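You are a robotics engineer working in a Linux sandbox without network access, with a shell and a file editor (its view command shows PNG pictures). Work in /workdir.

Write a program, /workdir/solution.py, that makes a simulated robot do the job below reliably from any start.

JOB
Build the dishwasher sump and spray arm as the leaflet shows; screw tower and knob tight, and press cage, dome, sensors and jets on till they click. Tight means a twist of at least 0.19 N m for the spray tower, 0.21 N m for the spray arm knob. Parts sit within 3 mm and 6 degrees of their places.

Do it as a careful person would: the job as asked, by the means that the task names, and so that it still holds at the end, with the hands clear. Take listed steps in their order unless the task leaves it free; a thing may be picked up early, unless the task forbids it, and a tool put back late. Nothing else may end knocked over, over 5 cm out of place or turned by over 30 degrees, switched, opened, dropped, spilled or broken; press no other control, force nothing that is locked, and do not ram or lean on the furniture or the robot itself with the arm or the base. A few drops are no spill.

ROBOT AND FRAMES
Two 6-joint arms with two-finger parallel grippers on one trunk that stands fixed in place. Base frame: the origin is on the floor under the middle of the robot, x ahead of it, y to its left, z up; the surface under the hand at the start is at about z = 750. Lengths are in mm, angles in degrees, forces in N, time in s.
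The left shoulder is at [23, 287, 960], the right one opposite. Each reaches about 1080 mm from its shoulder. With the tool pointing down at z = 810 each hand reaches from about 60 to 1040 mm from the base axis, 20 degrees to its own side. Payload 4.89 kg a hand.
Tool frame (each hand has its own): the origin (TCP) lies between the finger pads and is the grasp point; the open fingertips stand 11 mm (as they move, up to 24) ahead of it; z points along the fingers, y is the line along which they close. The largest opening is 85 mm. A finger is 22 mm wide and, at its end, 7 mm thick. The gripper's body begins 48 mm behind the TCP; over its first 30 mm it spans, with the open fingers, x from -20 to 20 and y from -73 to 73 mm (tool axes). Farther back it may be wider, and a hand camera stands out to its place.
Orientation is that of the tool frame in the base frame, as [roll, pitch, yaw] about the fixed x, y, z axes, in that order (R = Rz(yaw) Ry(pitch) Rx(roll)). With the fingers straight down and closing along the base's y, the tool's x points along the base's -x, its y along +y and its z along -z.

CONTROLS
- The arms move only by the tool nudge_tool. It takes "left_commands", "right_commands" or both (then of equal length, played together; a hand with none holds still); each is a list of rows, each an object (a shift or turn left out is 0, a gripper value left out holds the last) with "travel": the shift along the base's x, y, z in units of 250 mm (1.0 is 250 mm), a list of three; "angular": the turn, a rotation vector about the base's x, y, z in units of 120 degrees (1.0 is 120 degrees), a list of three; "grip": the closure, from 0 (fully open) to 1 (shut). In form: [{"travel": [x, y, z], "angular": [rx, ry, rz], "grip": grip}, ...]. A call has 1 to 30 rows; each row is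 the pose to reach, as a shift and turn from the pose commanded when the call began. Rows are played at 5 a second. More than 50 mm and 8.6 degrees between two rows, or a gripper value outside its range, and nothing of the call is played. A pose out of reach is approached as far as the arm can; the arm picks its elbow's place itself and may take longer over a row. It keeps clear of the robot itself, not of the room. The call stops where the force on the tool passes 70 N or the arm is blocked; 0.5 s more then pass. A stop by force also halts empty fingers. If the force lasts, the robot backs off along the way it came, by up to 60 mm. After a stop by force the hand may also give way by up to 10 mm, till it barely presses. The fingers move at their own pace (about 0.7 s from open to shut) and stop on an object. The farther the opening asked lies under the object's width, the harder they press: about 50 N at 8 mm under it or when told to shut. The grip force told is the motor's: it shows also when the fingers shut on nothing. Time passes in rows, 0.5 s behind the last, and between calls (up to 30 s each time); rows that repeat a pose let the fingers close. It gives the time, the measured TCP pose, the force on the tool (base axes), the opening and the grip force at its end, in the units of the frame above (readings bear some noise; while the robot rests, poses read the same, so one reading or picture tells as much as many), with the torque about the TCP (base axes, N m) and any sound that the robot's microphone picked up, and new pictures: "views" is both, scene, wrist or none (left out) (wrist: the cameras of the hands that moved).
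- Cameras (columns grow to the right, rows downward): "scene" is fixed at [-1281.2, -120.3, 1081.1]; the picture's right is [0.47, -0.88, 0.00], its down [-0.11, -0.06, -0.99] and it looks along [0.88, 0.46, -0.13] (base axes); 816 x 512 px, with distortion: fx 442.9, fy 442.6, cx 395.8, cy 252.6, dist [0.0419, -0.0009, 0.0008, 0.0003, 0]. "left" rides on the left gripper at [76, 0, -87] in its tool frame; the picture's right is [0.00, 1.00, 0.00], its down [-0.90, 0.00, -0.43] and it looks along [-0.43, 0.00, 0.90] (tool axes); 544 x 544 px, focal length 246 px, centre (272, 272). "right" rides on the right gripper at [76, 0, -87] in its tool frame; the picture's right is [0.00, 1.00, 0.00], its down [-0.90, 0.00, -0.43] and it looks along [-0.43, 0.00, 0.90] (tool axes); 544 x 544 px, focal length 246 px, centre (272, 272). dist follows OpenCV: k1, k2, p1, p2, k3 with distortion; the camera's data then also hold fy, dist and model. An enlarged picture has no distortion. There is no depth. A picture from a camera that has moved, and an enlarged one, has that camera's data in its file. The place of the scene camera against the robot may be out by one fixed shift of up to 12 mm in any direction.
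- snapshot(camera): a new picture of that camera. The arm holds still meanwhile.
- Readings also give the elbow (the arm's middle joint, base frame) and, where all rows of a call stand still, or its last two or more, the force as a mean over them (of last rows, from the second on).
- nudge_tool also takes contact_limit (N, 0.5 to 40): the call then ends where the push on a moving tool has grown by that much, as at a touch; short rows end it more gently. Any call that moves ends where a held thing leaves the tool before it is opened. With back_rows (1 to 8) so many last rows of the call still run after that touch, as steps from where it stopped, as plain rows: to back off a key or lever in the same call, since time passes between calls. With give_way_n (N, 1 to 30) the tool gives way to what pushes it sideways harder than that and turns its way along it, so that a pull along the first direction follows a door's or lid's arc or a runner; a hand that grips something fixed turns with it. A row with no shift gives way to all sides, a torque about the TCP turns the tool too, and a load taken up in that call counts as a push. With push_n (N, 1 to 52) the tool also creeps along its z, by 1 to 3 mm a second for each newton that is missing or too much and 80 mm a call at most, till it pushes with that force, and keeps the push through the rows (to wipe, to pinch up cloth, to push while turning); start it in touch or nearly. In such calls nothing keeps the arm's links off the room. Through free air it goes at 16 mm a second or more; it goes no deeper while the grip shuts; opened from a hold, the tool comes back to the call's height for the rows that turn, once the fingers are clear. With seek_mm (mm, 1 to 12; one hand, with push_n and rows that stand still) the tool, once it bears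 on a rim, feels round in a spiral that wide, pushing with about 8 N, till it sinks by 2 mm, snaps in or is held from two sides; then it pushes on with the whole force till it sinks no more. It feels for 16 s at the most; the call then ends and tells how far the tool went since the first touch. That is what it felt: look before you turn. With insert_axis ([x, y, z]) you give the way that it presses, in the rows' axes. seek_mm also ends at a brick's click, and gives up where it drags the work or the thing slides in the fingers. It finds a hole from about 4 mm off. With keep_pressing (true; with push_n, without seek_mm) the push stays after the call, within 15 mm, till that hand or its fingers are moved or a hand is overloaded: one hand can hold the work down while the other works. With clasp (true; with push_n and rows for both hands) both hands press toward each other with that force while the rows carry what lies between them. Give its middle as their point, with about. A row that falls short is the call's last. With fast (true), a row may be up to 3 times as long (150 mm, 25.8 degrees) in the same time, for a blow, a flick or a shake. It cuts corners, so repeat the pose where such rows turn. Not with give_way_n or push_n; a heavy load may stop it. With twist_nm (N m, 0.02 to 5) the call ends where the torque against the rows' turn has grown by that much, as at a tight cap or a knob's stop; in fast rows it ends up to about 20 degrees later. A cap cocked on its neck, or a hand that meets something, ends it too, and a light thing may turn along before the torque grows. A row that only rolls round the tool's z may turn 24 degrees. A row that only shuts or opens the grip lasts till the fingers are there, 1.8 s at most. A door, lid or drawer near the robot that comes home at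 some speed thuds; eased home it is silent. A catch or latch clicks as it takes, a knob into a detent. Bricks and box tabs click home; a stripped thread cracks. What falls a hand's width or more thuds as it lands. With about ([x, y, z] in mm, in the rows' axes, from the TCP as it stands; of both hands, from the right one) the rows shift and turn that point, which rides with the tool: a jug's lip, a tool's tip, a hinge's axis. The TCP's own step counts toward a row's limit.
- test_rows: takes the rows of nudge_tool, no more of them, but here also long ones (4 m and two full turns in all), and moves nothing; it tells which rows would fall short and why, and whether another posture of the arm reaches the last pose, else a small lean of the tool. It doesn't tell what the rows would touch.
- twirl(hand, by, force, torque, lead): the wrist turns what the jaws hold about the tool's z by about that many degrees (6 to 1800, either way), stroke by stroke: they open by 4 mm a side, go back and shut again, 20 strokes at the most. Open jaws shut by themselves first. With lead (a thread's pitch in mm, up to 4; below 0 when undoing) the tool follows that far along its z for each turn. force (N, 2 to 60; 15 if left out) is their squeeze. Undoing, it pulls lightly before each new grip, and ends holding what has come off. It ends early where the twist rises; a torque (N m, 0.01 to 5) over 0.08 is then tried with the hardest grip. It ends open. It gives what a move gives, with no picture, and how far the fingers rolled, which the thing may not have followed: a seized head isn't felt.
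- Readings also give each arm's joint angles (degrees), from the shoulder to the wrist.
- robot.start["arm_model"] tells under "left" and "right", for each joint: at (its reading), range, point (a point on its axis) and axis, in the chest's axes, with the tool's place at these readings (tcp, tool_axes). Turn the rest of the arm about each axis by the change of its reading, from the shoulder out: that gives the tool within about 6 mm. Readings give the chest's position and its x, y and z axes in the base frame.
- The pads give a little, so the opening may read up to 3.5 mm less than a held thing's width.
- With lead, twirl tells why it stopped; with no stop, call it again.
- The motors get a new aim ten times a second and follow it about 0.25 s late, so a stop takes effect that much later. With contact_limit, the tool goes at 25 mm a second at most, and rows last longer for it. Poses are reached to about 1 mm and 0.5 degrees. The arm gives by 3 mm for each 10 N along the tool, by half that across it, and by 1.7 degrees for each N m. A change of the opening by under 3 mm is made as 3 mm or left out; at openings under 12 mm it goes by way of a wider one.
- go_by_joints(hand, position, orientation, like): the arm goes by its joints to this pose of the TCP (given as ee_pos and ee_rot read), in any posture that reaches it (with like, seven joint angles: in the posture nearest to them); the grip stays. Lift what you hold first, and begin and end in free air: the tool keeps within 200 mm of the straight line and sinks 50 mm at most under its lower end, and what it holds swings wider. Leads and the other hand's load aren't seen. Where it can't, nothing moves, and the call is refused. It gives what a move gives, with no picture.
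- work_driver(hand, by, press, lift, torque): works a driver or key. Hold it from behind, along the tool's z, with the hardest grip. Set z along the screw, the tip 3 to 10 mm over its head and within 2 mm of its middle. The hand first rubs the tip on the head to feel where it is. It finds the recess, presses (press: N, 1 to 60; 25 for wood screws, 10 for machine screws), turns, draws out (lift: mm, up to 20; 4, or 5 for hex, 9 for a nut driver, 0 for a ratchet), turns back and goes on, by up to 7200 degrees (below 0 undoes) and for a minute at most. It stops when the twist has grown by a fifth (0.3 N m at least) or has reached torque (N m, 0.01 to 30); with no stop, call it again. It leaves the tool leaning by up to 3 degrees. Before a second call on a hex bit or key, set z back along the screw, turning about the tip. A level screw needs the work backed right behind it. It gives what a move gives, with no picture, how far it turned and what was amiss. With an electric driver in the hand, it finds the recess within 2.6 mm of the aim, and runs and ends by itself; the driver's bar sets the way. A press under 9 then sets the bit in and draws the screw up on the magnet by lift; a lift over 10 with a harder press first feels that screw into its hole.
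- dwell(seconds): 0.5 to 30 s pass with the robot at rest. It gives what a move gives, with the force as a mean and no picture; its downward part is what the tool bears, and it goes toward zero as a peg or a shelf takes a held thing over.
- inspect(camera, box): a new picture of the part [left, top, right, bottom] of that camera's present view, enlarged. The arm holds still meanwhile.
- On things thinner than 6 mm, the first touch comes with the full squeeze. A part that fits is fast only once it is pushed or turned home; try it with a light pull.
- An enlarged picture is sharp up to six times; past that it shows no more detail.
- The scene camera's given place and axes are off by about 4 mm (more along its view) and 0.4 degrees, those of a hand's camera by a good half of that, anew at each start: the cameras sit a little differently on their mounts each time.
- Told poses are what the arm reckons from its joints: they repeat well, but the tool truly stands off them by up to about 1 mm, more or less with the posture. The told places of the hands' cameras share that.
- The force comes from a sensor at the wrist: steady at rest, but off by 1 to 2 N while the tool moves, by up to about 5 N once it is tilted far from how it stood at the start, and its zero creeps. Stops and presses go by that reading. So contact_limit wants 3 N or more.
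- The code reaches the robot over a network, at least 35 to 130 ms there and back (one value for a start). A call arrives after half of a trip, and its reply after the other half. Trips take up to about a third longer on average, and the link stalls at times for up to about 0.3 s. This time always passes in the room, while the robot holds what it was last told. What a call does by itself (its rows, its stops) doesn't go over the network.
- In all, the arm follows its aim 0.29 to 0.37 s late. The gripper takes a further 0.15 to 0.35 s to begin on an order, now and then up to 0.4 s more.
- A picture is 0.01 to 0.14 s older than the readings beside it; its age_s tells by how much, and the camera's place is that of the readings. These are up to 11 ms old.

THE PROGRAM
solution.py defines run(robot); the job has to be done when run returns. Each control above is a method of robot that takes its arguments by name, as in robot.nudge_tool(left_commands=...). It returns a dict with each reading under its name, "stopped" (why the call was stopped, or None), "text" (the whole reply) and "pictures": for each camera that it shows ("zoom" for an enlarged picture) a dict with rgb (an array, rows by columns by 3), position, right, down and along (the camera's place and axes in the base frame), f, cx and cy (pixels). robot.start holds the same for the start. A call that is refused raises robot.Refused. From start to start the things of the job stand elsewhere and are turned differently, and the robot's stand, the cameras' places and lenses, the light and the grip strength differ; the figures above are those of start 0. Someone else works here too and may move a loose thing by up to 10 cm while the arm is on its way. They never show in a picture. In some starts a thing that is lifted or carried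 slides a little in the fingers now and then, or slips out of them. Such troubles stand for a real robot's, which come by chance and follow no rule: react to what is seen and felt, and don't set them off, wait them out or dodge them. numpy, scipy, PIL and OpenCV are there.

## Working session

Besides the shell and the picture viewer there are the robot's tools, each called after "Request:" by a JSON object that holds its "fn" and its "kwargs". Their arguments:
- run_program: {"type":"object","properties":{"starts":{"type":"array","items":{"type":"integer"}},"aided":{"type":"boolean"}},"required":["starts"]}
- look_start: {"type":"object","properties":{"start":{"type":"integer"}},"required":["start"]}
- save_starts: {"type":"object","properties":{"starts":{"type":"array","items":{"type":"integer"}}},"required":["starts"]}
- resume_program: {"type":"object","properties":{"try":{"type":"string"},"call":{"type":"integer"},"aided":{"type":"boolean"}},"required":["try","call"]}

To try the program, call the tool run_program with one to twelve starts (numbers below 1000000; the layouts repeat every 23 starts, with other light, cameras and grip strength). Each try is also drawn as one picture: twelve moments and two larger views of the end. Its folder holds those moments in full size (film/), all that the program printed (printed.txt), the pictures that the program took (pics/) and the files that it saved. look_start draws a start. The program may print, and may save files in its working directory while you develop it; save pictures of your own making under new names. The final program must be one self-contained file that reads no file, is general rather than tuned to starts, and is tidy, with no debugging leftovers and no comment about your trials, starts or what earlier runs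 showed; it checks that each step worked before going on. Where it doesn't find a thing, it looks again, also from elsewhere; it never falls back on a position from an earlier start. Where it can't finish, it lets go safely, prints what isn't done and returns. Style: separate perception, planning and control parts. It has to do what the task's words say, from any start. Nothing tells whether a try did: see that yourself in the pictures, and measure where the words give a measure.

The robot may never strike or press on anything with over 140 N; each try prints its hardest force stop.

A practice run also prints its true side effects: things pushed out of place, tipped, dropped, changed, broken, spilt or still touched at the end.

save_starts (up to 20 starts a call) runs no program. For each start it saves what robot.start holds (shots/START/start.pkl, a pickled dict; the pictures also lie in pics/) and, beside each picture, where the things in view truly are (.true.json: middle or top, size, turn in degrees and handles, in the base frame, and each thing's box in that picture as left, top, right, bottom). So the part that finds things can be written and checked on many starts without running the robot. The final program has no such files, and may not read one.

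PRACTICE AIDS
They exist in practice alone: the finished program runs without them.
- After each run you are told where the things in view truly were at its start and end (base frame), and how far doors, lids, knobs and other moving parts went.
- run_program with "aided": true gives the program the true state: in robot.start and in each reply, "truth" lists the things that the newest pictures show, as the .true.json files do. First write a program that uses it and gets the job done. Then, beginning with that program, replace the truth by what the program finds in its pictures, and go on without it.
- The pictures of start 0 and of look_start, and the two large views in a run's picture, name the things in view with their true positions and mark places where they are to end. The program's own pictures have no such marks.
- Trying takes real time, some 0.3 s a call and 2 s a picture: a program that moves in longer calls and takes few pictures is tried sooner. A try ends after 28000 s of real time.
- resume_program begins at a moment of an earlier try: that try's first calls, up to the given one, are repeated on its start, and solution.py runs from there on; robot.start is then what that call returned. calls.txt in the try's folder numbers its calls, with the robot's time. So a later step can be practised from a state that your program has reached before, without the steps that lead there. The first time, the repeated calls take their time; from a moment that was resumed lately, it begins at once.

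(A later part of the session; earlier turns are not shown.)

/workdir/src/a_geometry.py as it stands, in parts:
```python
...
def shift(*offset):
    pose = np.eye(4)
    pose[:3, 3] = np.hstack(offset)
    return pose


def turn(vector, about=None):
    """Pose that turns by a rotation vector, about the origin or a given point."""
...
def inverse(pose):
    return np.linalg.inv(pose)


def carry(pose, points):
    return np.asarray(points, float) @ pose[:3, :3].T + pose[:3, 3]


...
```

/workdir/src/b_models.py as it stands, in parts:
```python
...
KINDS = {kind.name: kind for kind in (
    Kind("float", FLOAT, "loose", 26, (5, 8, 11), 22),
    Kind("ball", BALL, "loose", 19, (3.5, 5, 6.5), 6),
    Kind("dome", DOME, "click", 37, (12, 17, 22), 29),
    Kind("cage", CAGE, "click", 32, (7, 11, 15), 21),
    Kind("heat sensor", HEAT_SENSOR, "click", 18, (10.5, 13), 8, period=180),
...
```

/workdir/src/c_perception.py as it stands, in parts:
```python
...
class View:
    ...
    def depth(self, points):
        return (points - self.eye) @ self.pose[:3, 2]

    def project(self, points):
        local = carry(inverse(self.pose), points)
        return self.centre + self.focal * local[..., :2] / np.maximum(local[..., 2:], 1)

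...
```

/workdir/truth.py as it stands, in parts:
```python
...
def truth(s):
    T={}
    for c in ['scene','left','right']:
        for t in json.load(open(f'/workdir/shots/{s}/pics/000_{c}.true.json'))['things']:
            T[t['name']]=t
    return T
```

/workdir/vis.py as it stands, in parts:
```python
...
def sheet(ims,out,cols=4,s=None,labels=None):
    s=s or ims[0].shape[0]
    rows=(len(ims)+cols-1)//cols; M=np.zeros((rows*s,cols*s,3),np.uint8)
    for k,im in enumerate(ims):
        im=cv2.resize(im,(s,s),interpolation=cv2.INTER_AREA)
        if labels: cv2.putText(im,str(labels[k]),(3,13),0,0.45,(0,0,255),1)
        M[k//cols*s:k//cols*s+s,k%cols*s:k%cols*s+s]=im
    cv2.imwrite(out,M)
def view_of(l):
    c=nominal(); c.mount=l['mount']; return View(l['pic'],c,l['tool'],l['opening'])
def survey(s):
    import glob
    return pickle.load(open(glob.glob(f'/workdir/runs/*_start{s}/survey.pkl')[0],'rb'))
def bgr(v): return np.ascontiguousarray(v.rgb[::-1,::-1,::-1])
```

```bash
cd /workdir; cat src/e_control.py exph.py exp8.py vis.py build.py
```

```text
from d_planning import *  # DEV
# ======================================================================================
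# Control
# ======================================================================================


def told_pose(reply, side):
    pose = shift(reply[side + "_ee_pos"])
    pose[:3, :3] = Rotation.from_euler("xyz", reply[side + "_ee_rot"], degrees=True).as_matrix()
    return pose


class Hand:
    """One arm with its gripper and camera."""

    def __init__(self, robot, side):
        self.robot, self.side = robot, side
        self.read(robot.start)
        self.aim = self.pose
        chest = shift(robot.start["chest position"])
        chest[:3, :3] = np.array(robot.start["chest axes"]).T
        self.linkage = Linkage(robot.start["arm_model"][side], chest)
        self.camera = Camera(robot.start["pictures"][side], self.pose)

    def read(self, reply):
        self.pose = told_pose(reply, self.side)
        self.opening = reply[self.side + "_grip_width"]
        self.squeeze = reply[self.side + "_finger_force"]
        self.force = np.array(reply.get(self.side + "_mean force", reply[self.side + "_wrist_force"]))
        self.torque = np.array(reply[self.side + "_torque"])

    def play(self, poses, opening=None, **options):
        """Goes through poses in one call."""
        rows = [{"travel": ((origin(pose) - origin(self.aim)) / 250).tolist(),
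                 "angular": (rotation_vector(pose @ inverse(self.aim)) / 120).tolist()} for pose in poses]
        if opening is not None:
            for row in rows:
                row["grip"] = float(np.clip(1 - opening / FULL_OPENING, 0, 1))
        reply = self.robot.nudge_tool(**{self.side + "_commands": rows}, **options)
        self.read(reply)
        self.aim = self.pose if reply["stopped"] or "push_n" in options else poses[-1]
        return reply

    def move(self, target, step=45, rest=1, **options):
        """Goes to a pose in a straight line, and rests there for some rows."""
        poses = self.linkage.between(self.aim, target, step, 8) + [target] * rest
        for first in range(0, len(poses), 20):
            reply = self.play(poses[first:first + 20], **options)
            if reply["stopped"]:
                break
        return reply

    def settle(self, target, tolerance=0.3):
        """Trims the aim till the tool is measured at a nearby pose, seen from above."""
        for _ in range(5):
            miss = (origin(target) - origin(self.pose)) * (1, 1, 0)
            if np.linalg.norm(miss) < tolerance:
                break
            self.play([shift(0.8 * miss) @ self.aim] * 2)

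    def set_opening(self, opening):
        return self.play([self.aim], opening)

    def look(self, point=None, radius=None):
        """A view of the whole field, or an enlarged one of a ball around a point."""
        if point is None:
            picture = self.robot.snapshot(camera=self.side)["pictures"][self.side]
        else:
            size, local = self.camera.size, carry(inverse(self.pose @ self.camera.mount), point)
            stretch = np.linalg.norm(local) / local[2] ** 2
            half = int(np.clip(self.camera.focal * radius * stretch, size / 12, size / 2))
            middle = np.clip(size / 2 + self.camera.focal * local[:2] / local[2], half, size - half).astype(int)
            box = [*(middle - half).tolist(), *(middle + half).tolist()]
            picture = self.robot.inspect(camera=self.side, box=box)["pictures"]["zoom"]
        return View(picture, self.camera, self.pose, self.opening)
import pickle
np.set_printoptions(precision=2,suppress=True,linewidth=200)
NAMES={'overfill float':'float','check ball':'ball','float dome':'dome','ball cage':'cage','heat sensor':'heat sensor','turbidity sensor':'turbidity sensor','sump screen':'screen','diverter disc':'diverter disc','spray tower':'tower','fine filter':'fine filter','coarse filter':'coarse filter','arm bearing ring':'bearing ring','lower spray arm':'spray arm','spray arm knob':'knob','blue spray jet':'blue jet'}
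LOG=[]
def keep(v,tag,hand): LOG.append(dict(tag=tag,side=hand.side,tool=v.tool,opening=v.opening,mount=v.camera.mount.copy(),pic=dict(rgb=v.rgb,f=v.focal,cx=v.centre[0]+.5,cy=v.centre[1]+.5))); return v
def over(hand,P,height,yaw,lean=0,slant=0):
    T=tool_pose((0,0,0),yaw,lean); eye=P+turn(Z*yaw)[:3,:3]@np.array([-math.tan(math.radians(slant))*height,0,height])
    return shift(eye-origin(T@hand.camera.mount))@T
def extra(rep):
    return [l[:150] for l in rep['text'].split('\n') if not l.startswith(('t:','left_','right_','chest','head pan')) and 'joints allow' not in l]
def show(tag,h,rep): print('  ',tag,origin(h.pose),'F',h.force,'T',h.torque,'w',h.opening,'sq',h.squeeze,extra(rep))
PARK=dict(left=tool_pose((350,480,1050),0),right=tool_pose((380,-420,1050),0))
def calibrate(h,H):
    vs=[]; c=origin(H.pose)+Z*50; y0=-20 if h.side=='left' else 0
    for yaw,ht,lean,slant in((90,200,-10,0),(0,190,15,35),(-90,200,-10,0),(-45,300,0,-10)):
        h.move(over(h,c,ht,y0+yaw,lean,slant),rest=2); vs.append(keep(h.look(c,115),'cal',h))
    align(H,vs,(10,10,3,0,0,5),(6,5,4,3,2,2,1.5,1,1,0.7,0.5,0.5),camera=h.camera)
    print(h.side,'housing',origin(H.pose),heading(H.pose),origin(h.camera.mount))
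def lift(h,z=985):
    T=h.aim.copy(); T[2,3]=max(z,T[2,3]); h.move(T,rest=0)
def pick(h,kind,b,yaw,lean=0):
    lift(h)
    h.move(over(h,origin(b.pose),200,yaw,lean,lean),rest=2,opening=kind.width+12)
    v=keep(h.look(b.middle,max(36,min(b.shape.reach*1.2,120))),'pick '+kind.name,h)
    align(b,[v],(3,3,0,0,0,5 if kind.period else 0),(3,2,2,1.5,1,1,0.7,0.5,0.5))
    gy=yaw-heading(b.pose)
    if kind.closing is not None: gy=gy+wrap(kind.closing+90-gy,180)
    g=upright_grip(kind,gy,lean,kind.tips[0]); T=b.pose@g
    h.move(shift(Z*(kind.shape.height-kind.tips[0]+15))@T,rest=0)
    h.move(shift(Z*3)@T,step=10); h.settle(T); r=h.move(shift(origin(h.aim-h.pose)*(1,1,0))@T)
    r=h.set_opening(kind.width-8); show('gripped',h,r)
    g=inverse(b.pose)@h.pose
    if kind.closing is None or True:
        off=carry(inverse(g),np.array([*kind.hold_at,kind.tips[0]]))[1]; g=g@shift(0,off,0)
    h.move(shift(Z*30)@h.aim,step=15,rest=0); lift(h); show('lifted',h,h.move(h.aim,rest=2))
    held=Body(kind.shape,h.pose@inverse(g)); v=keep(h.look(held.middle,max(30,min(held.shape.reach*1.1,90))),'held '+kind.name,h); p0=held.pose.copy()
    LOG[-1]['g']=g
    align(held,[v],(1,1,1,0.5,3,2 if kind.period else 0),(2,1.5,1,1,0.7,0.5),axes=h.pose[:3,:3])
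    print('   in hand shift',h.pose[:3,:3].T@(held.middle-carry(p0,held.shape.middle)),h.pose[:3,:3].T@rotation_vector(held.pose@inverse(p0)))
    return g
def hover(h,kind,g,H,seat,yaw,mounted):
    def tool():
        S=H.pose@seat
        if not kind.period: S=S@turn(Z*(yaw-heading(S@g@FINGERS_DOWN)))
        else: S=S@turn(Z*kind.period*round(wrap(yaw-heading(S@g@FINGERS_DOWN))/kind.period))
        return S@g
    T=tool(); V=T.copy(); V[2,3]=985; V[:2,3]+=(origin(H.pose)-origin(V@h.camera.mount))[:2]*0.6
    h.move(V,step=35,rest=2)
    v=keep(h.look(origin(H.pose)+Z*45,110),'seat '+kind.name,h)
    align(H,[v],(3,3,0,0,0,2),(2,1.5,1,1,0.7,0.5),others=[Body(kind.shape,h.pose@inverse(g))]+[Body(s,H.pose@p) for s,p in mounted])
    print('   housing',origin(H.pose),round(heading(H.pose),2))
    T=tool(); V=T.copy(); V[2,3]=985; h.move(V,step=35,rest=0)
    h.move(shift(Z*(kind.entry+3))@T,step=20); h.settle(T)
    return T

def resumed(robot,start,log):
    S=pickle.load(open(f'/workdir/shots/{start}/start.pkl','rb')); now=robot.start
    class Rb: pass
    rb=Rb(); rb.start=S
    L,R=Hand(rb,'left'),Hand(rb,'right')
    old=pickle.load(open(log,'rb'))
    for h in (L,R):
        h.robot=robot; h.read(now); h.aim=h.pose
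        h.camera.mount=[l for l in old if l['side']==h.side][-1]['mount']
    return L,R,old

def press(h,H,xy,top,yaw,forces=(10,16,22,28,34,40)):
    P=carry(H.pose,np.array([*xy,top])); T=tool_pose(P+Z*fingertip(0),yaw)
    V=T.copy(); V[2,3]=985; h.move(V,opening=0)
    h.move(shift(Z*8)@T,step=20); h.settle(T); z=lambda:round(h.pose[2,3]-T[2,3],1)
    r=h.move(shift(-Z*12)@h.aim,step=3,rest=0,contact_limit=4); show(f'touch {z()}',h,r)
    for F in forces:
        r=h.play([h.aim]*6,push_n=F); show(f'push {F} {z()} t{r["t"]}',h,r)
    h.move(shift(Z*40)@h.aim,step=15); h.aim=h.pose; lift(h)
def run(robot):
    L,R=Hand(robot,'left'),Hand(robot,'right')
    sc,H0=max((find_housing(View(robot.start['pictures'][h.side],h.camera,h.pose,85),750) for h in (L,R)),key=lambda p:p[0])
    out=dict(truth=robot.start['truth'],H={})
    for h,o,side in((R,L,1),(L,R,-1)):
        o.move(PARK[o.side]); H=Body(HOUSING,H0.pose.copy()); c=origin(H.pose)+Z*50; y0=heading(H.pose)+90; vs=[]
        for yaw,ht,lean,slant in((125,200,-10,0),(35,190,15,35),(-55,200,-10,0),(0,300,0,-10)):
            h.move(over(h,c,ht,y0+yaw,lean,slant),rest=2); vs.append(keep(h.look(c,115),'cal',h))
        align(H,vs,(10,10,5,0,0,5),(8,6,5,4,3,2,2,1.5,1,1,0.7,0.5,0.5),camera=h.camera); out['H'][h.side]=H.pose
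        keep(h.look(),'wide',h)
        if side==1:
            P=carry(H.pose,(0,150,0)); h.move(over(h,P,330,y0,5,15),rest=2); keep(h.look(P,240),'arm',h)
        P=carry(H.pose,(side*260,0,0)); h.move(over(h,P,300,y0,0,4),rest=2); keep(h.look(P,185),'tray',h)
        for dx in(-75,75):
            for dy in(-75,75): keep(h.look(carry(H.pose,(side*260+dx,dy,0)),95),'quarter',h)
        h.move(over(h,P,230,y0,15,32),rest=2); keep(h.look(P,200),'oblique',h)
        for l in LOG:
            if l['side']==h.side: l['mount']=h.camera.mount.copy()
    out['log']=LOG; pickle.dump(out,open('survey.pkl','wb'))
import sys; sys.path.insert(0,'/workdir/src')
import pickle
from c_perception import *
np.set_printoptions(precision=2,suppress=True,linewidth=200)
def T_of(p,R):
    T=np.eye(4);T[:3,:3]=R;T[:3,3]=p;return T
def nominal():
    c=Camera.__new__(Camera); c.focal=246.4; c.size=544
    c.mount=T_of([75.8,0,-86.5],np.array([[0,1,0],[-0.9029,0,-0.43],[-0.43,0,0.9029]]).T); return c
def overlay(view,bodies,s=1,crop=None,flip=False):
    im=cv2.resize(np.ascontiguousarray(view.rgb[...,::-1]),None,fx=s,fy=s,interpolation=cv2.INTER_CUBIC)
    for b in bodies:
        p,t=visible_edges(b,view,[o for o in bodies if o is not b])
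        for u,v in (view.project(carry(b.pose,p))+0.5)*s-0.5: cv2.circle(im,(int(round(u*16)),int(round(v*16))),10,(255,0,255),-1,cv2.LINE_AA,4)
    return im[::-1,::-1].copy() if flip else im
def sheet(ims,out,cols=4,s=None,labels=None):
    s=s or ims[0].shape[0]
    rows=(len(ims)+cols-1)//cols; M=np.zeros((rows*s,cols*s,3),np.uint8)
    for k,im in enumerate(ims):
        im=cv2.resize(im,(s,s),interpolation=cv2.INTER_AREA)
        if labels: cv2.putText(im,str(labels[k]),(3,13),0,0.45,(0,0,255),1)
        M[k//cols*s:k//cols*s+s,k%cols*s:k%cols*s+s]=im
    cv2.imwrite(out,M)
def view_of(l):
    c=nominal(); c.mount=l['mount']; return View(l['pic'],c,l['tool'],l['opening'])
def survey(s):
    import glob
    return pickle.load(open(glob.glob(f'/workdir/runs/*_start{s}/survey.pkl')[0],'rb'))
def bgr(v): return np.ascontiguousarray(v.rgb[::-1,::-1,::-1])
import sys,glob
files=sorted(glob.glob('/workdir/src/[a-z]_*.py'))+sys.argv[1:]
out=[]
for f in files:
    t=''.join(l for l in open(f) if '# DEV' not in l).strip('\n')
    out.append(t)
open('/workdir/solution.py','w').write('\n\n\n'.join(out)+'\n')
```

```bash
cd /workdir; cat exp1.py exp2.py exp3.py exp4.py exp5.py exp6.py exp7.py truth.py t7.py; python3 -c "
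import pickle
from vis import *
S=survey(92); print(S['truth'][0] if isinstance(S['truth'],list) else S['truth']); print([l['tag']+':'+l['side'] for l in S['log']])"
```

```text
import pickle
np.set_printoptions(precision=2,suppress=True,linewidth=200)
NAMES={'overfill float':'float','check ball':'ball','float dome':'dome','ball cage':'cage','heat sensor':'heat sensor','turbidity sensor':'turbidity sensor','sump screen':'screen','diverter disc':'diverter disc','spray tower':'tower','fine filter':'fine filter','coarse filter':'coarse filter','arm bearing ring':'bearing ring','lower spray arm':'spray arm','spray arm knob':'knob','blue spray jet':'blue jet'}
LOG=[]
def keep(v,tag,hand): LOG.append(dict(tag=tag,side=hand.side,tool=v.tool,opening=v.opening,mount=v.camera.mount.copy(),pic=dict(rgb=v.rgb,f=v.focal,cx=v.centre[0]+.5,cy=v.centre[1]+.5))); return v
def over(hand,P,height,yaw,lean=0,slant=0):
    T=tool_pose((0,0,0),yaw,lean); eye=P+turn(Z*yaw)[:3,:3]@np.array([-math.tan(math.radians(slant))*height,0,height])
    return shift(eye-origin(T@hand.camera.mount))@T
def extra(rep):
    return [l for l in rep['text'].split('\n') if not l.startswith(('t:','left_','right_','chest','head'))]
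def show(tag,h,rep): print('  ',tag,origin(h.pose),'F',h.force,'T',h.torque,'w',h.opening,'sq',h.squeeze,extra(rep))
PARK=dict(left=tool_pose((350,480,1050),0),right=tool_pose((380,-420,1050),0))
def calibrate(h,H):
    vs=[]; c=origin(H.pose)+Z*50; y0=-20 if h.side=='left' else 0
    for yaw,ht,lean,slant in((90,200,-10,0),(0,190,15,35),(-90,200,-10,0),(-45,300,0,-10)):
        h.move(over(h,c,ht,y0+yaw,lean,slant),rest=2); vs.append(keep(h.look(c,115),'cal',h))
    align(H,vs,(10,10,3,0,0,5),(6,5,4,3,2,2,1.5,1,1,0.7,0.5,0.5),camera=h.camera)
    print(h.side,'housing',origin(H.pose),heading(H.pose),origin(h.camera.mount))
def lift(h,z=930):
    T=h.aim.copy(); T[2,3]=max(z,T[2,3]); h.move(T,rest=0)
def pick(h,kind,b,yaw,lean=0):
    lift(h)
    h.move(over(h,origin(b.pose),200,yaw,lean,lean),rest=2,opening=kind.width+12)
    v=keep(h.look(b.middle,max(36,min(b.shape.reach*1.2,120))),'pick '+kind.name,h)
    align(b,[v],(3,3,0,0,0,5 if kind.period else 0),(3,2,2,1.5,1,1,0.7,0.5,0.5))
    gy=yaw-heading(b.pose)
    if kind.closing is not None: gy=gy+wrap(kind.closing+90-gy,180)
    g=upright_grip(kind,gy,lean,kind.tips[0]); T=b.pose@g
    h.move(shift(Z*(kind.shape.height-kind.tips[0]+15))@T,rest=0)
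    h.move(shift(Z*3)@T,step=10); h.settle(T); r=h.move(shift(origin(h.aim-h.pose)*(1,1,0))@T)
    r=h.set_opening(kind.width-8); show('gripped',h,r)
    g=inverse(b.pose)@h.pose
    if kind.closing is None or True:
        off=carry(inverse(g),np.array([*kind.hold_at,kind.tips[0]]))[1]; g=g@shift(0,off,0)
    h.move(shift(Z*30)@h.aim,step=15,rest=0); lift(h); show('lifted',h,h.move(h.aim,rest=2))
    held=Body(kind.shape,h.pose@inverse(g)); v=keep(h.look(held.middle,max(30,min(held.shape.reach*1.1,90))),'held '+kind.name,h); p0=held.pose.copy()
    LOG[-1]['g']=g
    align(held,[v],(1,1,1,0.5,3,2 if kind.period else 0),(2,1.5,1,1,0.7,0.5),axes=h.pose[:3,:3])
    print('   in hand shift',h.pose[:3,:3].T@(held.middle-carry(p0,held.shape.middle)),h.pose[:3,:3].T@rotation_vector(held.pose@inverse(p0)))
    return g
def hover(h,kind,g,H,seat,yaw,mounted):
    def tool():
        S=H.pose@seat
        if not kind.period: S=S@turn(Z*(yaw-heading(S@g@FINGERS_DOWN)))
        else: S=S@turn(Z*kind.period*round(wrap(yaw-heading(S@g@FINGERS_DOWN))/kind.period))
        return S@g
    T=tool(); V=T.copy(); V[2,3]=950; V[:2,3]+=(origin(H.pose)-origin(V@h.camera.mount))[:2]*0.6
    h.move(V,step=35,rest=2)
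    v=keep(h.look(origin(H.pose)+Z*45,110),'seat '+kind.name,h)
    align(H,[v],(3,3,0,0,0,2),(2,1.5,1,1,0.7,0.5),others=[Body(kind.shape,h.pose@inverse(g))]+[Body(s,H.pose@p) for s,p in mounted])
    print('   housing',origin(H.pose),round(heading(H.pose),2))
    T=tool(); V=T.copy(); V[2,3]=950; h.move(V,step=35,rest=0)
    h.move(shift(Z*(kind.entry+3))@T,step=20); h.settle(T)
    return T
def run(robot):
    L,R=Hand(robot,'left'),Hand(robot,'right')
    B={}
    for t in robot.start['truth']:
        P=shift(*t['centre'][:2],758 if t['foot_top_z'][0]>751 else 750)@turn(Z*t['yaw'])
        if t['name']=='sump housing': H0=P
        else: B[NAMES[t['name']]]=Body(KINDS[NAMES[t['name']]].shape,P)
    Hs={}
    for h,o in((R,L),(L,R)):
        o.move(PARK[o.side]); Hs[h.side]=Body(HOUSING,H0.copy()); calibrate(h,Hs[h.side]); lift(h)
    mounted=[]
    steps=[('float',L,(*FLOAT_PIN,46),0,0,0),('ball',L,(*BALL_CUP,43),45,30,45),('dome',L,(*FLOAT_PIN,39),-45,0,-45),('cage',L,(*BALL_CUP,41),30,20,-45),
      ('heat sensor',R,(*HEAT_PORT,39),-45,0,-45),('turbidity sensor',R,(*TURBIDITY_PORT,38),-45,0,-45),('screen',L,(0,-19,35),45,15,-45),('diverter disc',R,(*BOSS,49),-45,0,-45),('tower',R,(*BOSS,46),45,0,100)]
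    try:
      for name,h,seat,yaw,lean,pyaw in steps:
        o=L if h is R else R; kind=KINDS[name]; H=Hs[h.side]; seat=shift(seat); print(name)
        if np.linalg.norm(origin(o.aim)-origin(PARK[o.side]))>5: lift(o); o.move(PARK[o.side])
        g=pick(h,kind,B[name],yaw,lean)
        T=hover(h,kind,g,H,seat,pyaw,mounted)
        keep(h.look(origin(H.pose@seat)+Z*15,45),'hover '+name,h)
        z=lambda:round(h.pose[2,3]-T[2,3],1)
        r=h.move(shift(-Z*(kind.entry+3+(2 if name!='ball' else -3.5)))@h.aim,step=3,rest=0,contact_limit=5); show(f'touch {z()} {(origin(h.pose)-origin(T))[:2]}',h,r)
        if name=='tower': break
        if kind.fit=='click':
            for F in (8,15,25,40):
                r=h.play([h.aim]*6,push_n=F,insert_axis=[0,0,-1],seek_mm=2) if F==8 else h.play([h.aim]*6,push_n=F,seek_mm=1,insert_axis=[0,0,-1])
                show(f'push {F} {z()}',h,r)
        elif z()>1.5 and name!='ball':
            r=h.play([h.aim]*3,push_n=8,insert_axis=[0,0,-1],seek_mm=3); show(f'seek {z()}',h,r)
        h.set_opening(kind.width+8); h.move(shift(Z*40)@h.aim,step=15,rest=2)
        keep(h.look(origin(H.pose@seat)+Z*15,45),'done '+name,h); lift(h)
        mounted.append((kind.shape,seat))
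    finally: pickle.dump(LOG,open('log.pkl','wb'))
def run(robot):
    print(list(robot.start.keys()))
    L,R,old=resumed(robot,2,'/workdir/runs/011_start2/log.pkl'); h=R
    try:
        z0=h.pose[2,3]; total=0
        show('push',h,h.play([h.aim]*5,push_n=8))
        for stroke in range(5):
            stop=False
            for k in range(5):
                y0=heading(h.pose)
                r=h.play([turn(-Z*a,origin(h.aim))@h.aim for a in (15,30,45,45,45)],push_n=8,twist_nm=0.15)
                total-=wrap(heading(h.pose)-y0); show(f'turn {total:.0f} dz {h.pose[2,3]-z0:.1f} t{r["t"]}',h,r)
                if r['stopped']: stop=True; break
            if stop: break
            h.set_opening(40); A=h.aim; h.play([turn(Z*a,origin(A))@A for a in np.linspace(22.5,225,10)]); show('regrip',h,h.set_opening(20))
        keep(h.look(origin(h.pose)-Z*50,50),'tower',h)
        for k in range(3):
            y0=heading(h.pose)
            r=h.play([turn(-Z*a,origin(h.aim))@h.aim for a in (1,2,3,3,3)],push_n=20)
            total-=wrap(heading(h.pose)-y0); show(f'more {total:.0f} dz {h.pose[2,3]-z0:.1f}',h,r)
            if abs(h.torque[2])>0.25: break
    finally: pickle.dump(LOG,open('log.pkl','wb'))
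def run(robot):
    L,R,old=resumed(robot,2,'/workdir/runs/011_start2/log.pkl'); h=R
    total=0
    print(robot.start['text'])
    for k in range(22):
        y0=heading(h.pose)
        r=h.play([turn(-Z*a,origin(h.aim))@h.aim for a in (1.5,3,3,3)],push_n=25)
        total-=wrap(heading(h.pose)-y0); show(f'more {total:.1f}',h,r)
def press(h,H,xy,top,yaw,forces=(10,16,22,28,34,40)):
    P=carry(H.pose,np.array([*xy,top])); T=tool_pose(P+Z*fingertip(0),yaw)
    V=T.copy(); V[2,3]=970; h.move(V,opening=0)
    h.move(shift(Z*8)@T,step=20); h.settle(T); z=lambda:round(h.pose[2,3]-T[2,3],1)
    r=h.move(shift(-Z*12)@h.aim,step=3,rest=0,contact_limit=4); show(f'touch {z()}',h,r)
    for F in forces:
        r=h.play([h.aim]*6,push_n=F); show(f'push {F} {z()} t{r["t"]}',h,r)
    h.move(shift(Z*40)@h.aim,step=15); h.aim=h.pose; lift(h,970)
def run(robot):
    L,R,old=resumed(robot,2,'/workdir/runs/011_start2/log.pkl'); h=R
    H=Body(HOUSING,shift(599.4,56.5,750.2)@turn(Z*-137.6))
    B={}
    for t in truth_all: 
        if t['name'] in NAMES: B[NAMES[t['name']]]=Body(KINDS[NAMES[t['name']]].shape,shift(*t['centre'][:2],758 if t['foot_top_z'][0]>751 else 750)@turn(Z*t['yaw']))
    try:
        h.set_opening(45); h.move(shift(Z*70)@h.aim,step=15); h.aim=h.pose; lift(h,970)
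        print('heat'); press(R,H,HEAT_PORT,63,-45)
        print('turb'); press(R,H,TURBIDITY_PORT,69,-45+90)
        R.move(PARK['right'])
        print('dome'); press(L,H,FLOAT_PIN,74,-45+90)
        print('cage'); press(L,H,BALL_CUP,66,-45+90)
        L.move(PARK['left'])
        mounted=[(DOME,shift(*FLOAT_PIN,39)),(CAGE,shift(*BALL_CUP,41)),(TOWER,shift(*BOSS,49)),(TURBIDITY_SENSOR,shift(*TURBIDITY_PORT,38)),(HEAT_SENSOR,shift(*HEAT_PORT,39))]
        for name,seat,yaw,pyaw in [('fine filter',(*WELL,35),-45,-45),('coarse filter',(*WELL,39),45,45),('bearing ring',(*BOSS,93),0,-45),('spray arm',(*BOSS,101),45,45),('knob',(*BOSS,119),-45,100)]:
            kind=KINDS[name]; seat=shift(seat); print(name)
            g=pick(h,kind,B[name],yaw,0)
            T=hover(h,kind,g,H,seat,pyaw,mounted)
            keep(h.look(origin(H.pose@seat)+Z*15,45),'hover '+name,h)
            z=lambda:round(h.pose[2,3]-T[2,3],1)
            r=h.move(shift(-Z*(kind.entry+3+5))@h.aim,step=3,rest=0,contact_limit=5); show(f'touch {z()} {(origin(h.pose)-origin(T))[:2]}',h,r)
            if name=='knob': break
            h.set_opening(kind.width+8); h.move(shift(Z*50)@h.aim,step=15,rest=2); h.aim=h.pose
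            keep(h.look(origin(H.pose@seat)+Z*15,45),'done '+name,h); lift(h)
            mounted.append((kind.shape,seat))
    finally: pickle.dump(LOG,open('log.pkl','wb'))
import sys; sys.path.insert(0,'/workdir')
from truth import truth
truth_all=list(truth(2).values())
def run(robot):
    L,R,old=resumed(robot,2,'/workdir/runs/011_start2/log.pkl'); h=R
    H=Body(HOUSING,shift(599.6,56.5,750.2)@turn(Z*-137.6))
    try:
        z0=h.pose[2,3]; total=0
        show('push',h,h.play([h.aim]*5,push_n=8))
        for stroke in range(6):
            stop=False
            for k in range(5):
                y0=heading(h.pose)
                r=h.play([turn(-Z*a,origin(h.aim))@h.aim for a in (7.5,15,22.5,30,37.5,45,45)],push_n=8,twist_nm=0.12)
                total-=wrap(heading(h.pose)-y0); show(f'turn {total:.0f} dz {h.pose[2,3]-z0:.1f}',h,r)
                if r['stopped']: stop=True; break
            if stop: break
            h.play([shift(Z*h.force[2]*0.3)@h.aim]); h.aim=h.pose
            h.set_opening(42); A=h.aim; h.play([turn(Z*a,origin(A))@A for a in np.linspace(22.5,225,10)]); show('regrip',h,h.set_opening(20))
        for k in range(8):
            y0=heading(h.pose)
            r=h.play([turn(-Z*a,origin(h.aim))@h.aim for a in (1,2,2,2)],push_n=15)
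            total-=wrap(heading(h.pose)-y0); show(f'more {total:.0f} dz {h.pose[2,3]-z0:.1f}',h,r)
            if h.torque[2]>0.33: break
        h.set_opening(45); h.move(shift(Z*50)@h.aim,step=15); h.aim=h.pose; lift(h)
        h.move(over(h,origin(H.pose)+Z*110,260,-45),rest=2); keep(h.look(),'done knob',h); keep(h.look(origin(H.pose)+Z*100,220),'done knob',h)
        print('coarse'); press(R,H,WELL,97,-45,forces=(6,10,15,20,25,30,40))
        R.move(PARK['right'])
    finally: pickle.dump(LOG,open('log.pkl','wb'))
def run(robot):
    L,R,old=resumed(robot,2,'/workdir/runs/011_start2/log.pkl'); h=R
    H=Body(HOUSING,shift(599.6,56.5,750.2)@turn(Z*-137.6))
    try:
        K=shift(614.2,40.2,871); T=K@upright_grip(KINDS['knob'],100,0,6); V=T.copy(); V[2,3]=985
        h.move(V,opening=44); h.move(T,step=20); h.settle(T); h.set_opening(20); total=0
        for k in range(22):
            y0=heading(h.pose)
            r=h.play([turn(-Z*a,origin(h.aim))@h.aim for a in (2.5,5,5,5)],push_n=15)
            total-=wrap(heading(h.pose)-y0); show(f'more {total:.0f}',h,r)
            if h.torque[2]>0.42: break
        h.set_opening(45); h.move(shift(Z*50)@h.aim,step=15); h.aim=h.pose; lift(h); R.move(PARK['right'])
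        h=L; kind=KINDS['orange jet']
        A=Body(SPRAY_ARM,shift(614.2,40.2,851)@turn(Z*-156))
        def fit_arm(h,c):
            h.move(over(h,c,240,-45),rest=2); v=keep(h.look(c,130),'arm',h)
            align(A,[v],(1,1,1,0.5,0.5,5),(6,4,3,2,1.5,1,0.7,0.5),others=[Body(KNOB,K)]); print('arm',origin(A.pose),rotation_vector(A.pose),tilt(A.pose))
        for name,P,x,yaw,lean in(('blue jet',(796,273,758),-95,-45,0),('orange jet',(738,207,758),-175,-45,0)):
            kind=KINDS[name]; g=pick(h,kind,Body(kind.shape,shift(P)),yaw,lean)
            fit_arm(h,carry(A.pose,(x*0.7,0,14)))
            S=A.pose@shift(x,0,14); S=S@turn(Z*(-45-heading(S@g@FINGERS_DOWN))); T=S@g; V=T.copy(); V[2,3]=985
            h.move(V); h.move(shift(Z*10)@T,step=20); h.settle(T); keep(h.look(origin(S),30),'hover',h)
            z=lambda:round(h.pose[2,3]-T[2,3],1)
            r=h.move(shift(-Z*13)@h.aim,step=3,rest=0,contact_limit=4); show(f'touch {z()} {(origin(h.pose)-origin(T))[:2]}',h,r)
            keep(h.look(origin(S),30),'touch',h)
            for F in (3,6,10,15,20,25,30):
                r=h.play([h.aim]*5,push_n=F); show(f'push {F} {z()}',h,r)
                if z()<-6 or 'heard' in r['text']: break
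            keep(h.look(origin(S),30),'pushed',h)
            h.play([shift(Z*h.force[2]*0.3)@h.aim]*2); h.set_opening(27); h.move(shift(Z*40)@h.aim,step=15); h.aim=h.pose; keep(h.look(origin(S),30),'done',h); lift(h)
    finally: pickle.dump(LOG,open('log.pkl','wb'))
import time
def both(L,R,dl,dr,**o):
    rows=lambda d:[{'travel':[0,0,-d*t/250]} for t in (0.5,1,1,1)]
    r=L.robot.nudge_tool(left_commands=rows(dl),right_commands=rows(dr),**o)
    for h,d in((L,dl),(R,dr)): h.read(r); h.aim=shift(-Z*d)@h.aim
    return r
def run(robot):
    L,R,old=resumed(robot,2,'/workdir/runs/011_start2/log.pkl'); h=R
    try:
        L.move(PARK['left'])
        K=shift(614.2,40.2,870); T=K@upright_grip(KINDS['knob'],100,0,6); V=T.copy(); V[2,3]=985
        h.move(V,opening=44); h.move(T,step=20); h.settle(T); h.set_opening(20); total=0
        for k in range(30):
            y0=heading(h.pose); d=10 if h.torque[2]<0.08 else 2
            r=h.play([turn(-Z*a*d,origin(h.aim))@h.aim for a in (.5,1,1,1)],push_n=15)
            total-=wrap(heading(h.pose)-y0); show(f'more {total:.0f}',h,r)
            if h.torque[2]>0.45 or total>290: break
        h.set_opening(45); h.move(shift(Z*50)@h.aim,step=15); h.aim=h.pose; lift(h); R.move(PARK['right'])
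        h=L
        A=Body(SPRAY_ARM,shift(614.2,40.2,851)@turn(Z*-158))
        def fit_arm(h,c):
            h.move(over(h,c,240,-45),rest=2); v=keep(h.look(c,130),'arm',h)
            align(A,[v],(.3,.3,.3,0.3,1,5),(6,4,3,2,1.5,1,0.7,0.5),others=[Body(KNOB,K)]); print('arm',origin(A.pose),heading(A.pose),tilt(A.pose))
        for name,P,x,yaw,lean in(('orange jet',(825,334,758),175,45,25),):
            kind=KINDS[name]; g=pick(h,kind,Body(kind.shape,shift(P)),yaw,lean)
            fit_arm(h,carry(A.pose,(x*0.7,0,14)))
            S=A.pose@shift(x,0,14); S=S@turn(Z*(-70-heading(S@g@FINGERS_DOWN))); T=S@g; V=T.copy(); V[2,3]=985
            h.move(V); h.move(shift(Z*10)@T,step=20); h.settle(T); keep(h.look(origin(S),30),'hover',h)
            z=lambda:round(h.pose[2,3]-T[2,3],1)
            r=h.move(shift(-Z*12)@h.aim,step=3,rest=0,contact_limit=4); show(f'touch {z()} {(origin(h.pose)-origin(T))[:2]}',h,r)
            h.set_opening(27); h.move(shift(Z*40)@h.aim,step=15); h.aim=h.pose; keep(h.look(origin(S),30),'done',h); lift(h)
        fit_arm(h,carry(A.pose,(-100,0,14))); A.pose=level(A.pose)
        TT={}
        for h,x in((L,-175),(R,175)):
            T=TT[h]=tool_pose(carry(A.pose,(x,0,30))+Z*fingertip(0),-45); V=T.copy(); V[2,3]=985
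            h.move(V,opening=0); h.move(shift(Z*10)@T,step=20); h.settle(T); keep(h.look(carry(A.pose,(x,0,20)),30),'tips',h)
        for d in (8,3,3,3,3,3,3,3):
            r=both(L,R,d,d); show(f'L {L.pose[2,3]-TT[L][2,3]:.1f}',L,r); show(f'R {R.pose[2,3]-TT[R][2,3]:.1f}',R,r)
            if 'heard' in r['text']: print(repr(r.get('heard')))
            if L.force[2]>42: break
        both(L,R,-40,-40)
        for h in (L,R): lift(h); h.move(PARK[h.side])
    finally: pickle.dump(LOG,open('log.pkl','wb'))
import json
def truth(s):
    T={}
    for c in ['scene','left','right']:
        for t in json.load(open(f'/workdir/shots/{s}/pics/000_{c}.true.json'))['things']:
            T[t['name']]=t
    return T
from vis import *
NAMES={'overfill float':'float','check ball':'ball','float dome':'dome','ball cage':'cage','heat sensor':'heat sensor','turbidity sensor':'turbidity sensor','sump screen':'screen','diverter disc':'diverter disc','spray tower':'tower','fine filter':'fine filter','coarse filter':'coarse filter','arm bearing ring':'bearing ring','lower spray arm':'spray arm','spray arm knob':'knob','blue spray jet':'blue jet'}
from collections import defaultdict
S=defaultdict(list)
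def surf(b,v):
    P=b.points; n=b.shape.normals@b.pose[:3,:3].T; c=(n*unit(v.eye-P)).sum(1); ok=c>0.35
    ok[ok]=v.shows(P[ok],[b]); return P[ok],c[ok],b.shape.colours[ok]
for s in range(92,104):
    D=survey(s); W={}
    for side in('left','right'):
        H=Body(HOUSING,D['H'][side]); cols=[]
        for l in D['log']:
            if l['side']==side and l['tag']=='cal':
                v=view_of(l); P,c,_=surf(H,v); cols.append(np.median(sample(v.smooth,v.project(P)[None])[0],0))
        W[side]=np.median(cols,0); print(s,side,(np.array(cols)*255).round().astype(int).tolist(),origin(H.pose),round(heading(H.pose),2))
    V=[(l,view_of(l)) for l in D['log'] if l['tag'] in('tray','arm','oblique')]
    for t in D['truth']:
        if t['name'] not in NAMES: continue
        k=KINDS[NAMES[t['name']]]
        if abs(t['foot_top_z'][1]-t['foot_top_z'][0]-k.shape.height)>2 and not(k.name=='heat sensor' and t['centre'][2]==770): continue
        b=Body(k.shape,shift(*t['centre'][:2],758 if t['foot_top_z'][0]>753 else 750)@turn(Z*t['yaw']))
        for l,v in V:
            if v.shows(b.points).mean()<.9: continue
            align(b,[v],(2,2,0,0,0,2),(2,1,1)); P,c,cl=surf(b,v); px=sample(v.smooth,v.project(P)[None])[0]/W[l['side']]
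            for n in set(cl): S[n+'/'+k.name].append(px[cl==n])
    for l,v in V:
        if l['tag']=='tray':
            H=D['H'][l['side']]; sg=1 if l['side']=='right' else -1
            S['wood'].append(sample(v.smooth,v.project(carry(H,grid(100,5)+(sg*260,0,8)))[None])[0]/W[l['side']])
            S['table'].append(sample(v.smooth,v.project(carry(H,grid(15,3)+(sg*290,170,0)))[None])[0]/W[l['side']])
            R=v.smooth/W[l['side']]
            if sg<0:
                m=(np.log((R[...,0]+.05)/(R[...,2]+.05))>1.35)&(R[...,0]>1.2)&(R[...,1]/R[...,0]<.6)&(R[...,1]/R[...,0]>.33); S['orange?'].append(R[m])
pickle.dump(dict(S),open('/tmp/col.pkl','wb'))
def feat(p): l=np.log(p+.06); return np.stack([l[:,0]-l[:,1],l[:,2]-l[:,1],l.mean(1)],1)
for n in sorted(S):
    f=feat(np.vstack(S[n])); m=np.array([np.median(feat(p),0) for p in S[n] if len(p)])
    print(f'{n:26s}',np.median(f,0),'p10',np.percentile(f,10,0),'p90',np.percentile(f,90,0),'sd of medians',m.std(0))
{'name': 'sump housing', 'centre': [681.0, -22.0, 784.0], 'size': [216.0, 216.0, 68.0], 'yaw': -135.0, 'tilt': 0, 'foot_top_z': [750.0, 818.0]}
['cal:right', 'cal:right', 'cal:right', 'cal:right', 'wide:right', 'arm:right', 'tray:right', 'quarter:right', 'quarter:right', 'quarter:right', 'quarter:right', 'oblique:right', 'cal:left', 'cal:left', 'cal:left', 'cal:left', 'wide:left', 'tray:left', 'quarter:left', 'quarter:left', 'quarter:left', 'quarter:left', 'oblique:left']
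```

```bash
cd /workdir; python3 -c "
from vis import *
ims=[];lab=[]
for s in (92,96,103):
    S=survey(s)
    for l in S['log']:
        if l['tag'] in('tray',) or (l['tag']=='wide' and l['side']=='left'):
            ims.append(bgr(view_of(l))); lab.append(f'{s} {l[\"tag\"]} {l[\"side\"]}')
sheet(ims,'tmp/a.png',3,500,lab)"
```

```text
(no output)
```

View /workdir/tmp/a.png

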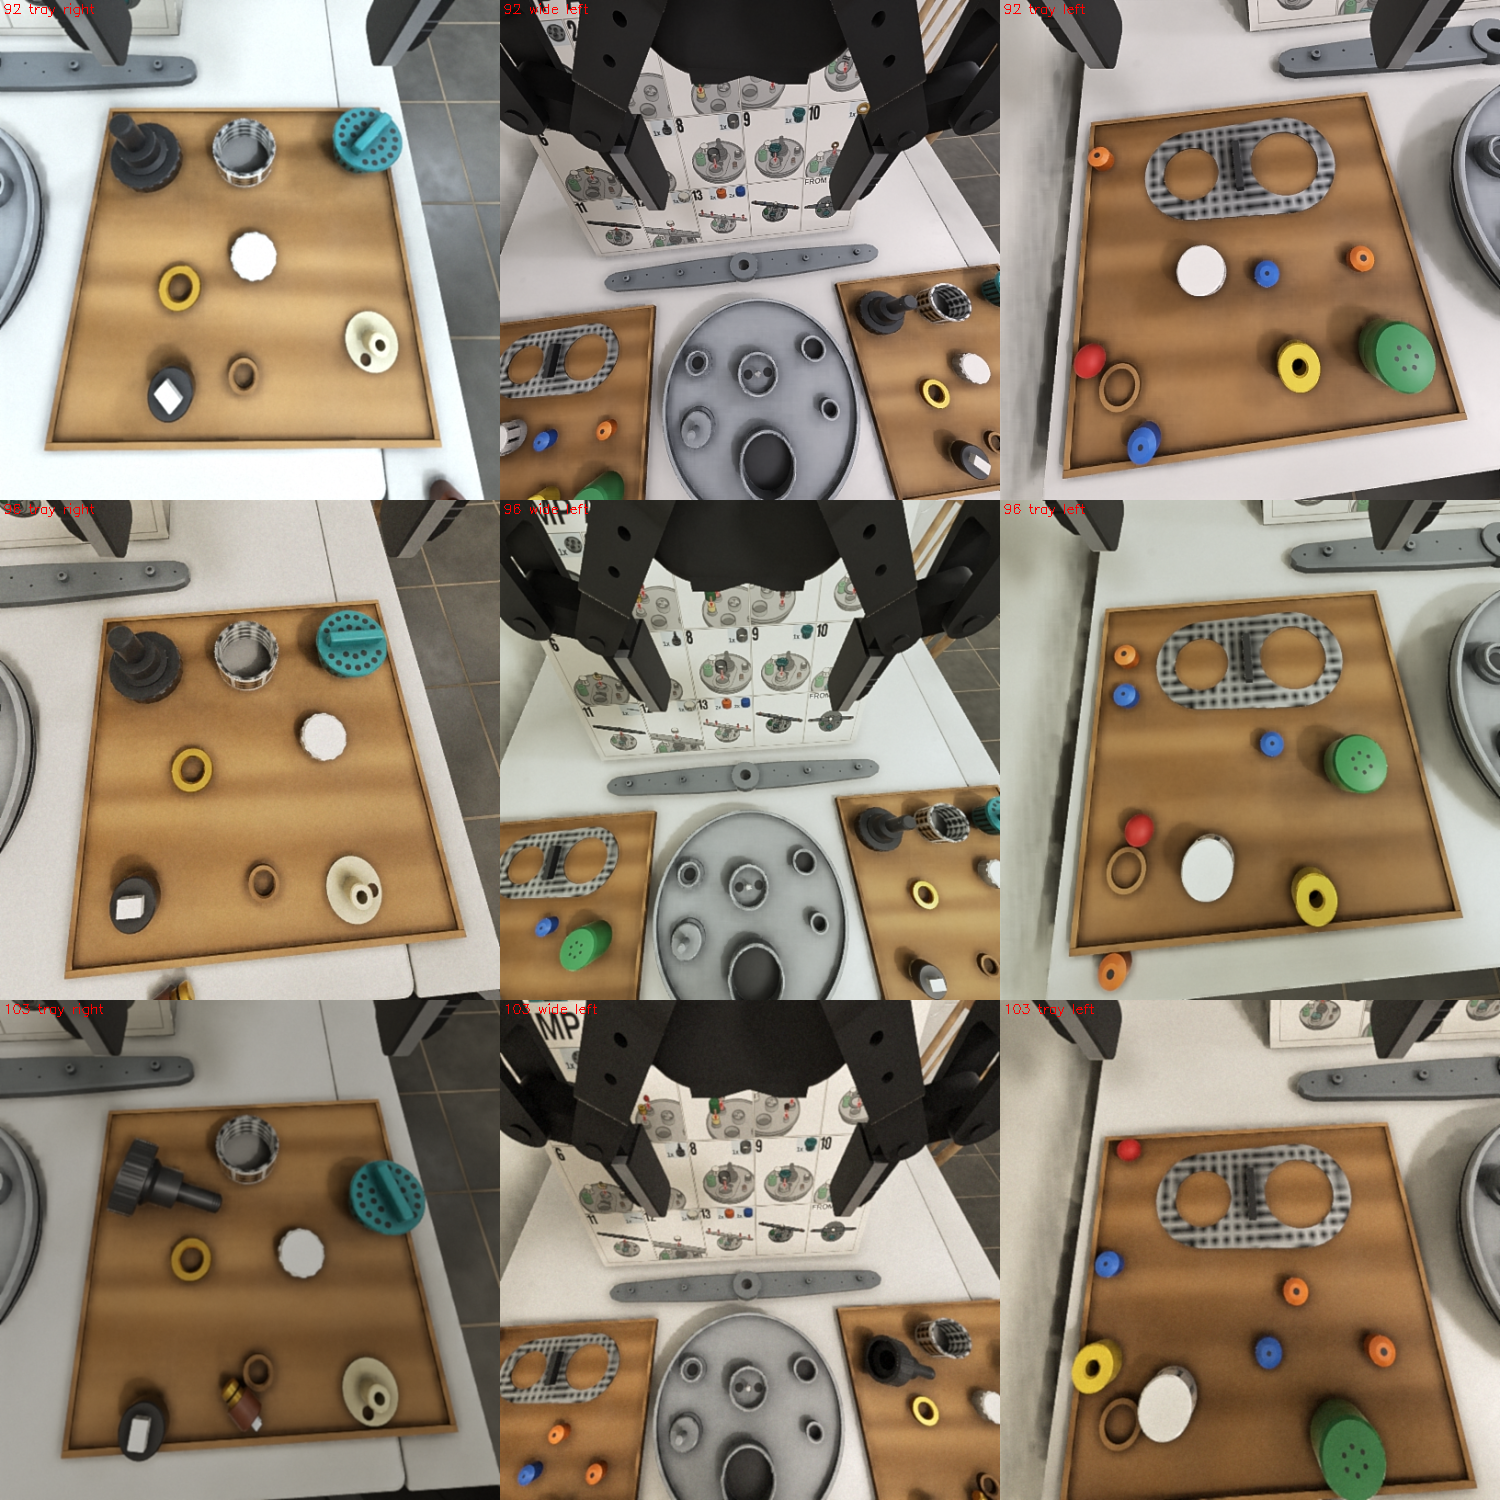

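```bash
cd /workdir; cat > t8.py <<'E'
from vis import *
from truth import truth
NAMES={'overfill float':'float','check ball':'ball','float dome':'dome','ball cage':'cage','heat sensor':'heat sensor','turbidity sensor':'turbidity sensor','sump screen':'screen','diverter disc':'diverter disc','spray tower':'tower','fine filter':'fine filter','coarse filter':'coarse filter','arm bearing ring':'bearing ring','lower spray arm':'spray arm','spray arm knob':'knob','blue spray jet':'blue jet','orange spray jet':'orange jet'}
for s in range(23):
    T=truth(s); h=T['sump housing']; H=shift(*h['centre'][:2],750)@turn(Z*h['yaw'])
    out=[]
    for n,t in T.items():
        if n not in NAMES: continue
        k=KINDS[NAMES[n]]; p=carry(inverse(H),t['centre'])
        odd=abs(t['foot_top_z'][0]-758)>1.2 and n!='lower spray arm' or t['tilt']>2 or (abs(t['foot_top_z'][1]-t['foot_top_z'][0]-k.shape.height)>2 and n!='heat sensor')
        if odd or n=='heat sensor': out.append(f"{k.name[:6]}({p[0]:.0f},{p[1]:.0f}) z{t['foot_top_z'][0]-750:.0f}-{t['foot_top_z'][1]-750:.0f} t{t['tilt']}")
    print(s,h['centre'][:2],h['yaw'],'; '.join(out))
E
python3 t8.py; python3 -c "
from vis import *
ims=[];lab=[]
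for s in range(92,104):
    S=survey(s)
    H=S['H']['right']
    t=[t for t in S['truth'] if t['name']=='heat sensor']
    if not t: continue
    P=np.array(t[0]['centre'])
    best=None
    for tag in ('quarter','oblique'):
      for l in S['log']:
        if l['tag']==tag and l['side']=='right':
            v=view_of(l); p=v.project(P)
            if 20<p.min() and p.max()<524:
                r=int(32*v.focal/v.depth(P)); im=cv2.getRectSubPix(v.rgb,(2*r,2*r),tuple(p)); ims.append(np.ascontiguousarray(im[::-1,::-1,::-1])); lab.append(f'{s} {tag}'); break
sheet(ims,'tmp/a.png',8,190,lab)"
```

```text
0 [681.0, -22.0] -135.0 ball(-371,-57) z2-33 t46; heat s(380,-144) z0-24 t180
1 [614.0, 48.0] -135.0 heat s(291,-146) z-4-21 t90
2 [600.0, 57.0] -138.0 heat s(258,-53) z8-32 t0; blue j(-292,-129) z0-15 t0
3 [612.0, -12.0] -135.0 ball(-368,-81) z1-34 t119; turbid(245,-123) z0-32 t2; heat s(342,144) z-4-21 t90
4 [651.0, 89.0] -134.0 heat s(202,-139) z-4-21 t90
5 [686.0, 60.0] -135.0 heat s(202,-127) z-4-21 t90
6 [637.0, 158.0] -137.0 heat s(294,-82) z8-26 t90
7 [706.0, 26.0] -133.0 heat s(235,116) z8-26 t90
8 [614.0, 48.0] -135.0 heat s(258,-138) z-2-19 t90
9 [645.0, -64.0] -135.0 ball(-385,38) z2-33 t59; heat s(251,-83) z8-32 t0
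10 [589.0, 80.0] -132.0 ball(-369,-87) z4-31 t77; heat s(231,-170) z0-24 t180
11 [623.0, 117.0] -138.0 ball(-360,77) z1-34 t120; heat s(255,-90) z8-26 t90; tower(202,43) z-11-67 t109
12 [572.0, 28.0] -135.0 
13 [614.0, 111.0] -136.0 ball(-375,-96) z5-30 t21; heat s(216,-71) z8-26 t90
14 [637.0, 99.0] -133.0 turbid(279,-134) z0-31 t0; heat s(281,-48) z6-27 t90
15 [649.0, 154.0] -135.0 heat s(226,-77) z8-26 t90
16 [574.0, 87.0] -134.0 
17 [684.0, -14.0] -132.0 heat s(362,-149) z-2-19 t90
18 [587.0, 89.0] -135.0 heat s(272,-136) z-2-19 t90
19 [614.0, 48.0] -135.0 heat s(216,-65) z8-26 t90; blue j(-295,-129) z0-15 t0
20 [614.0, 48.0] -135.0 heat s(391,-25) z-2-29 t123; blue j(-296,-131) z0-15 t0
21 [634.0, -39.0] -135.0 heat s(252,-74) z6-28 t90; blue j(-394,-45) z0-15 t0
22 [644.0, -48.0] -134.0 heat s(254,-83) z8-32 t0
```

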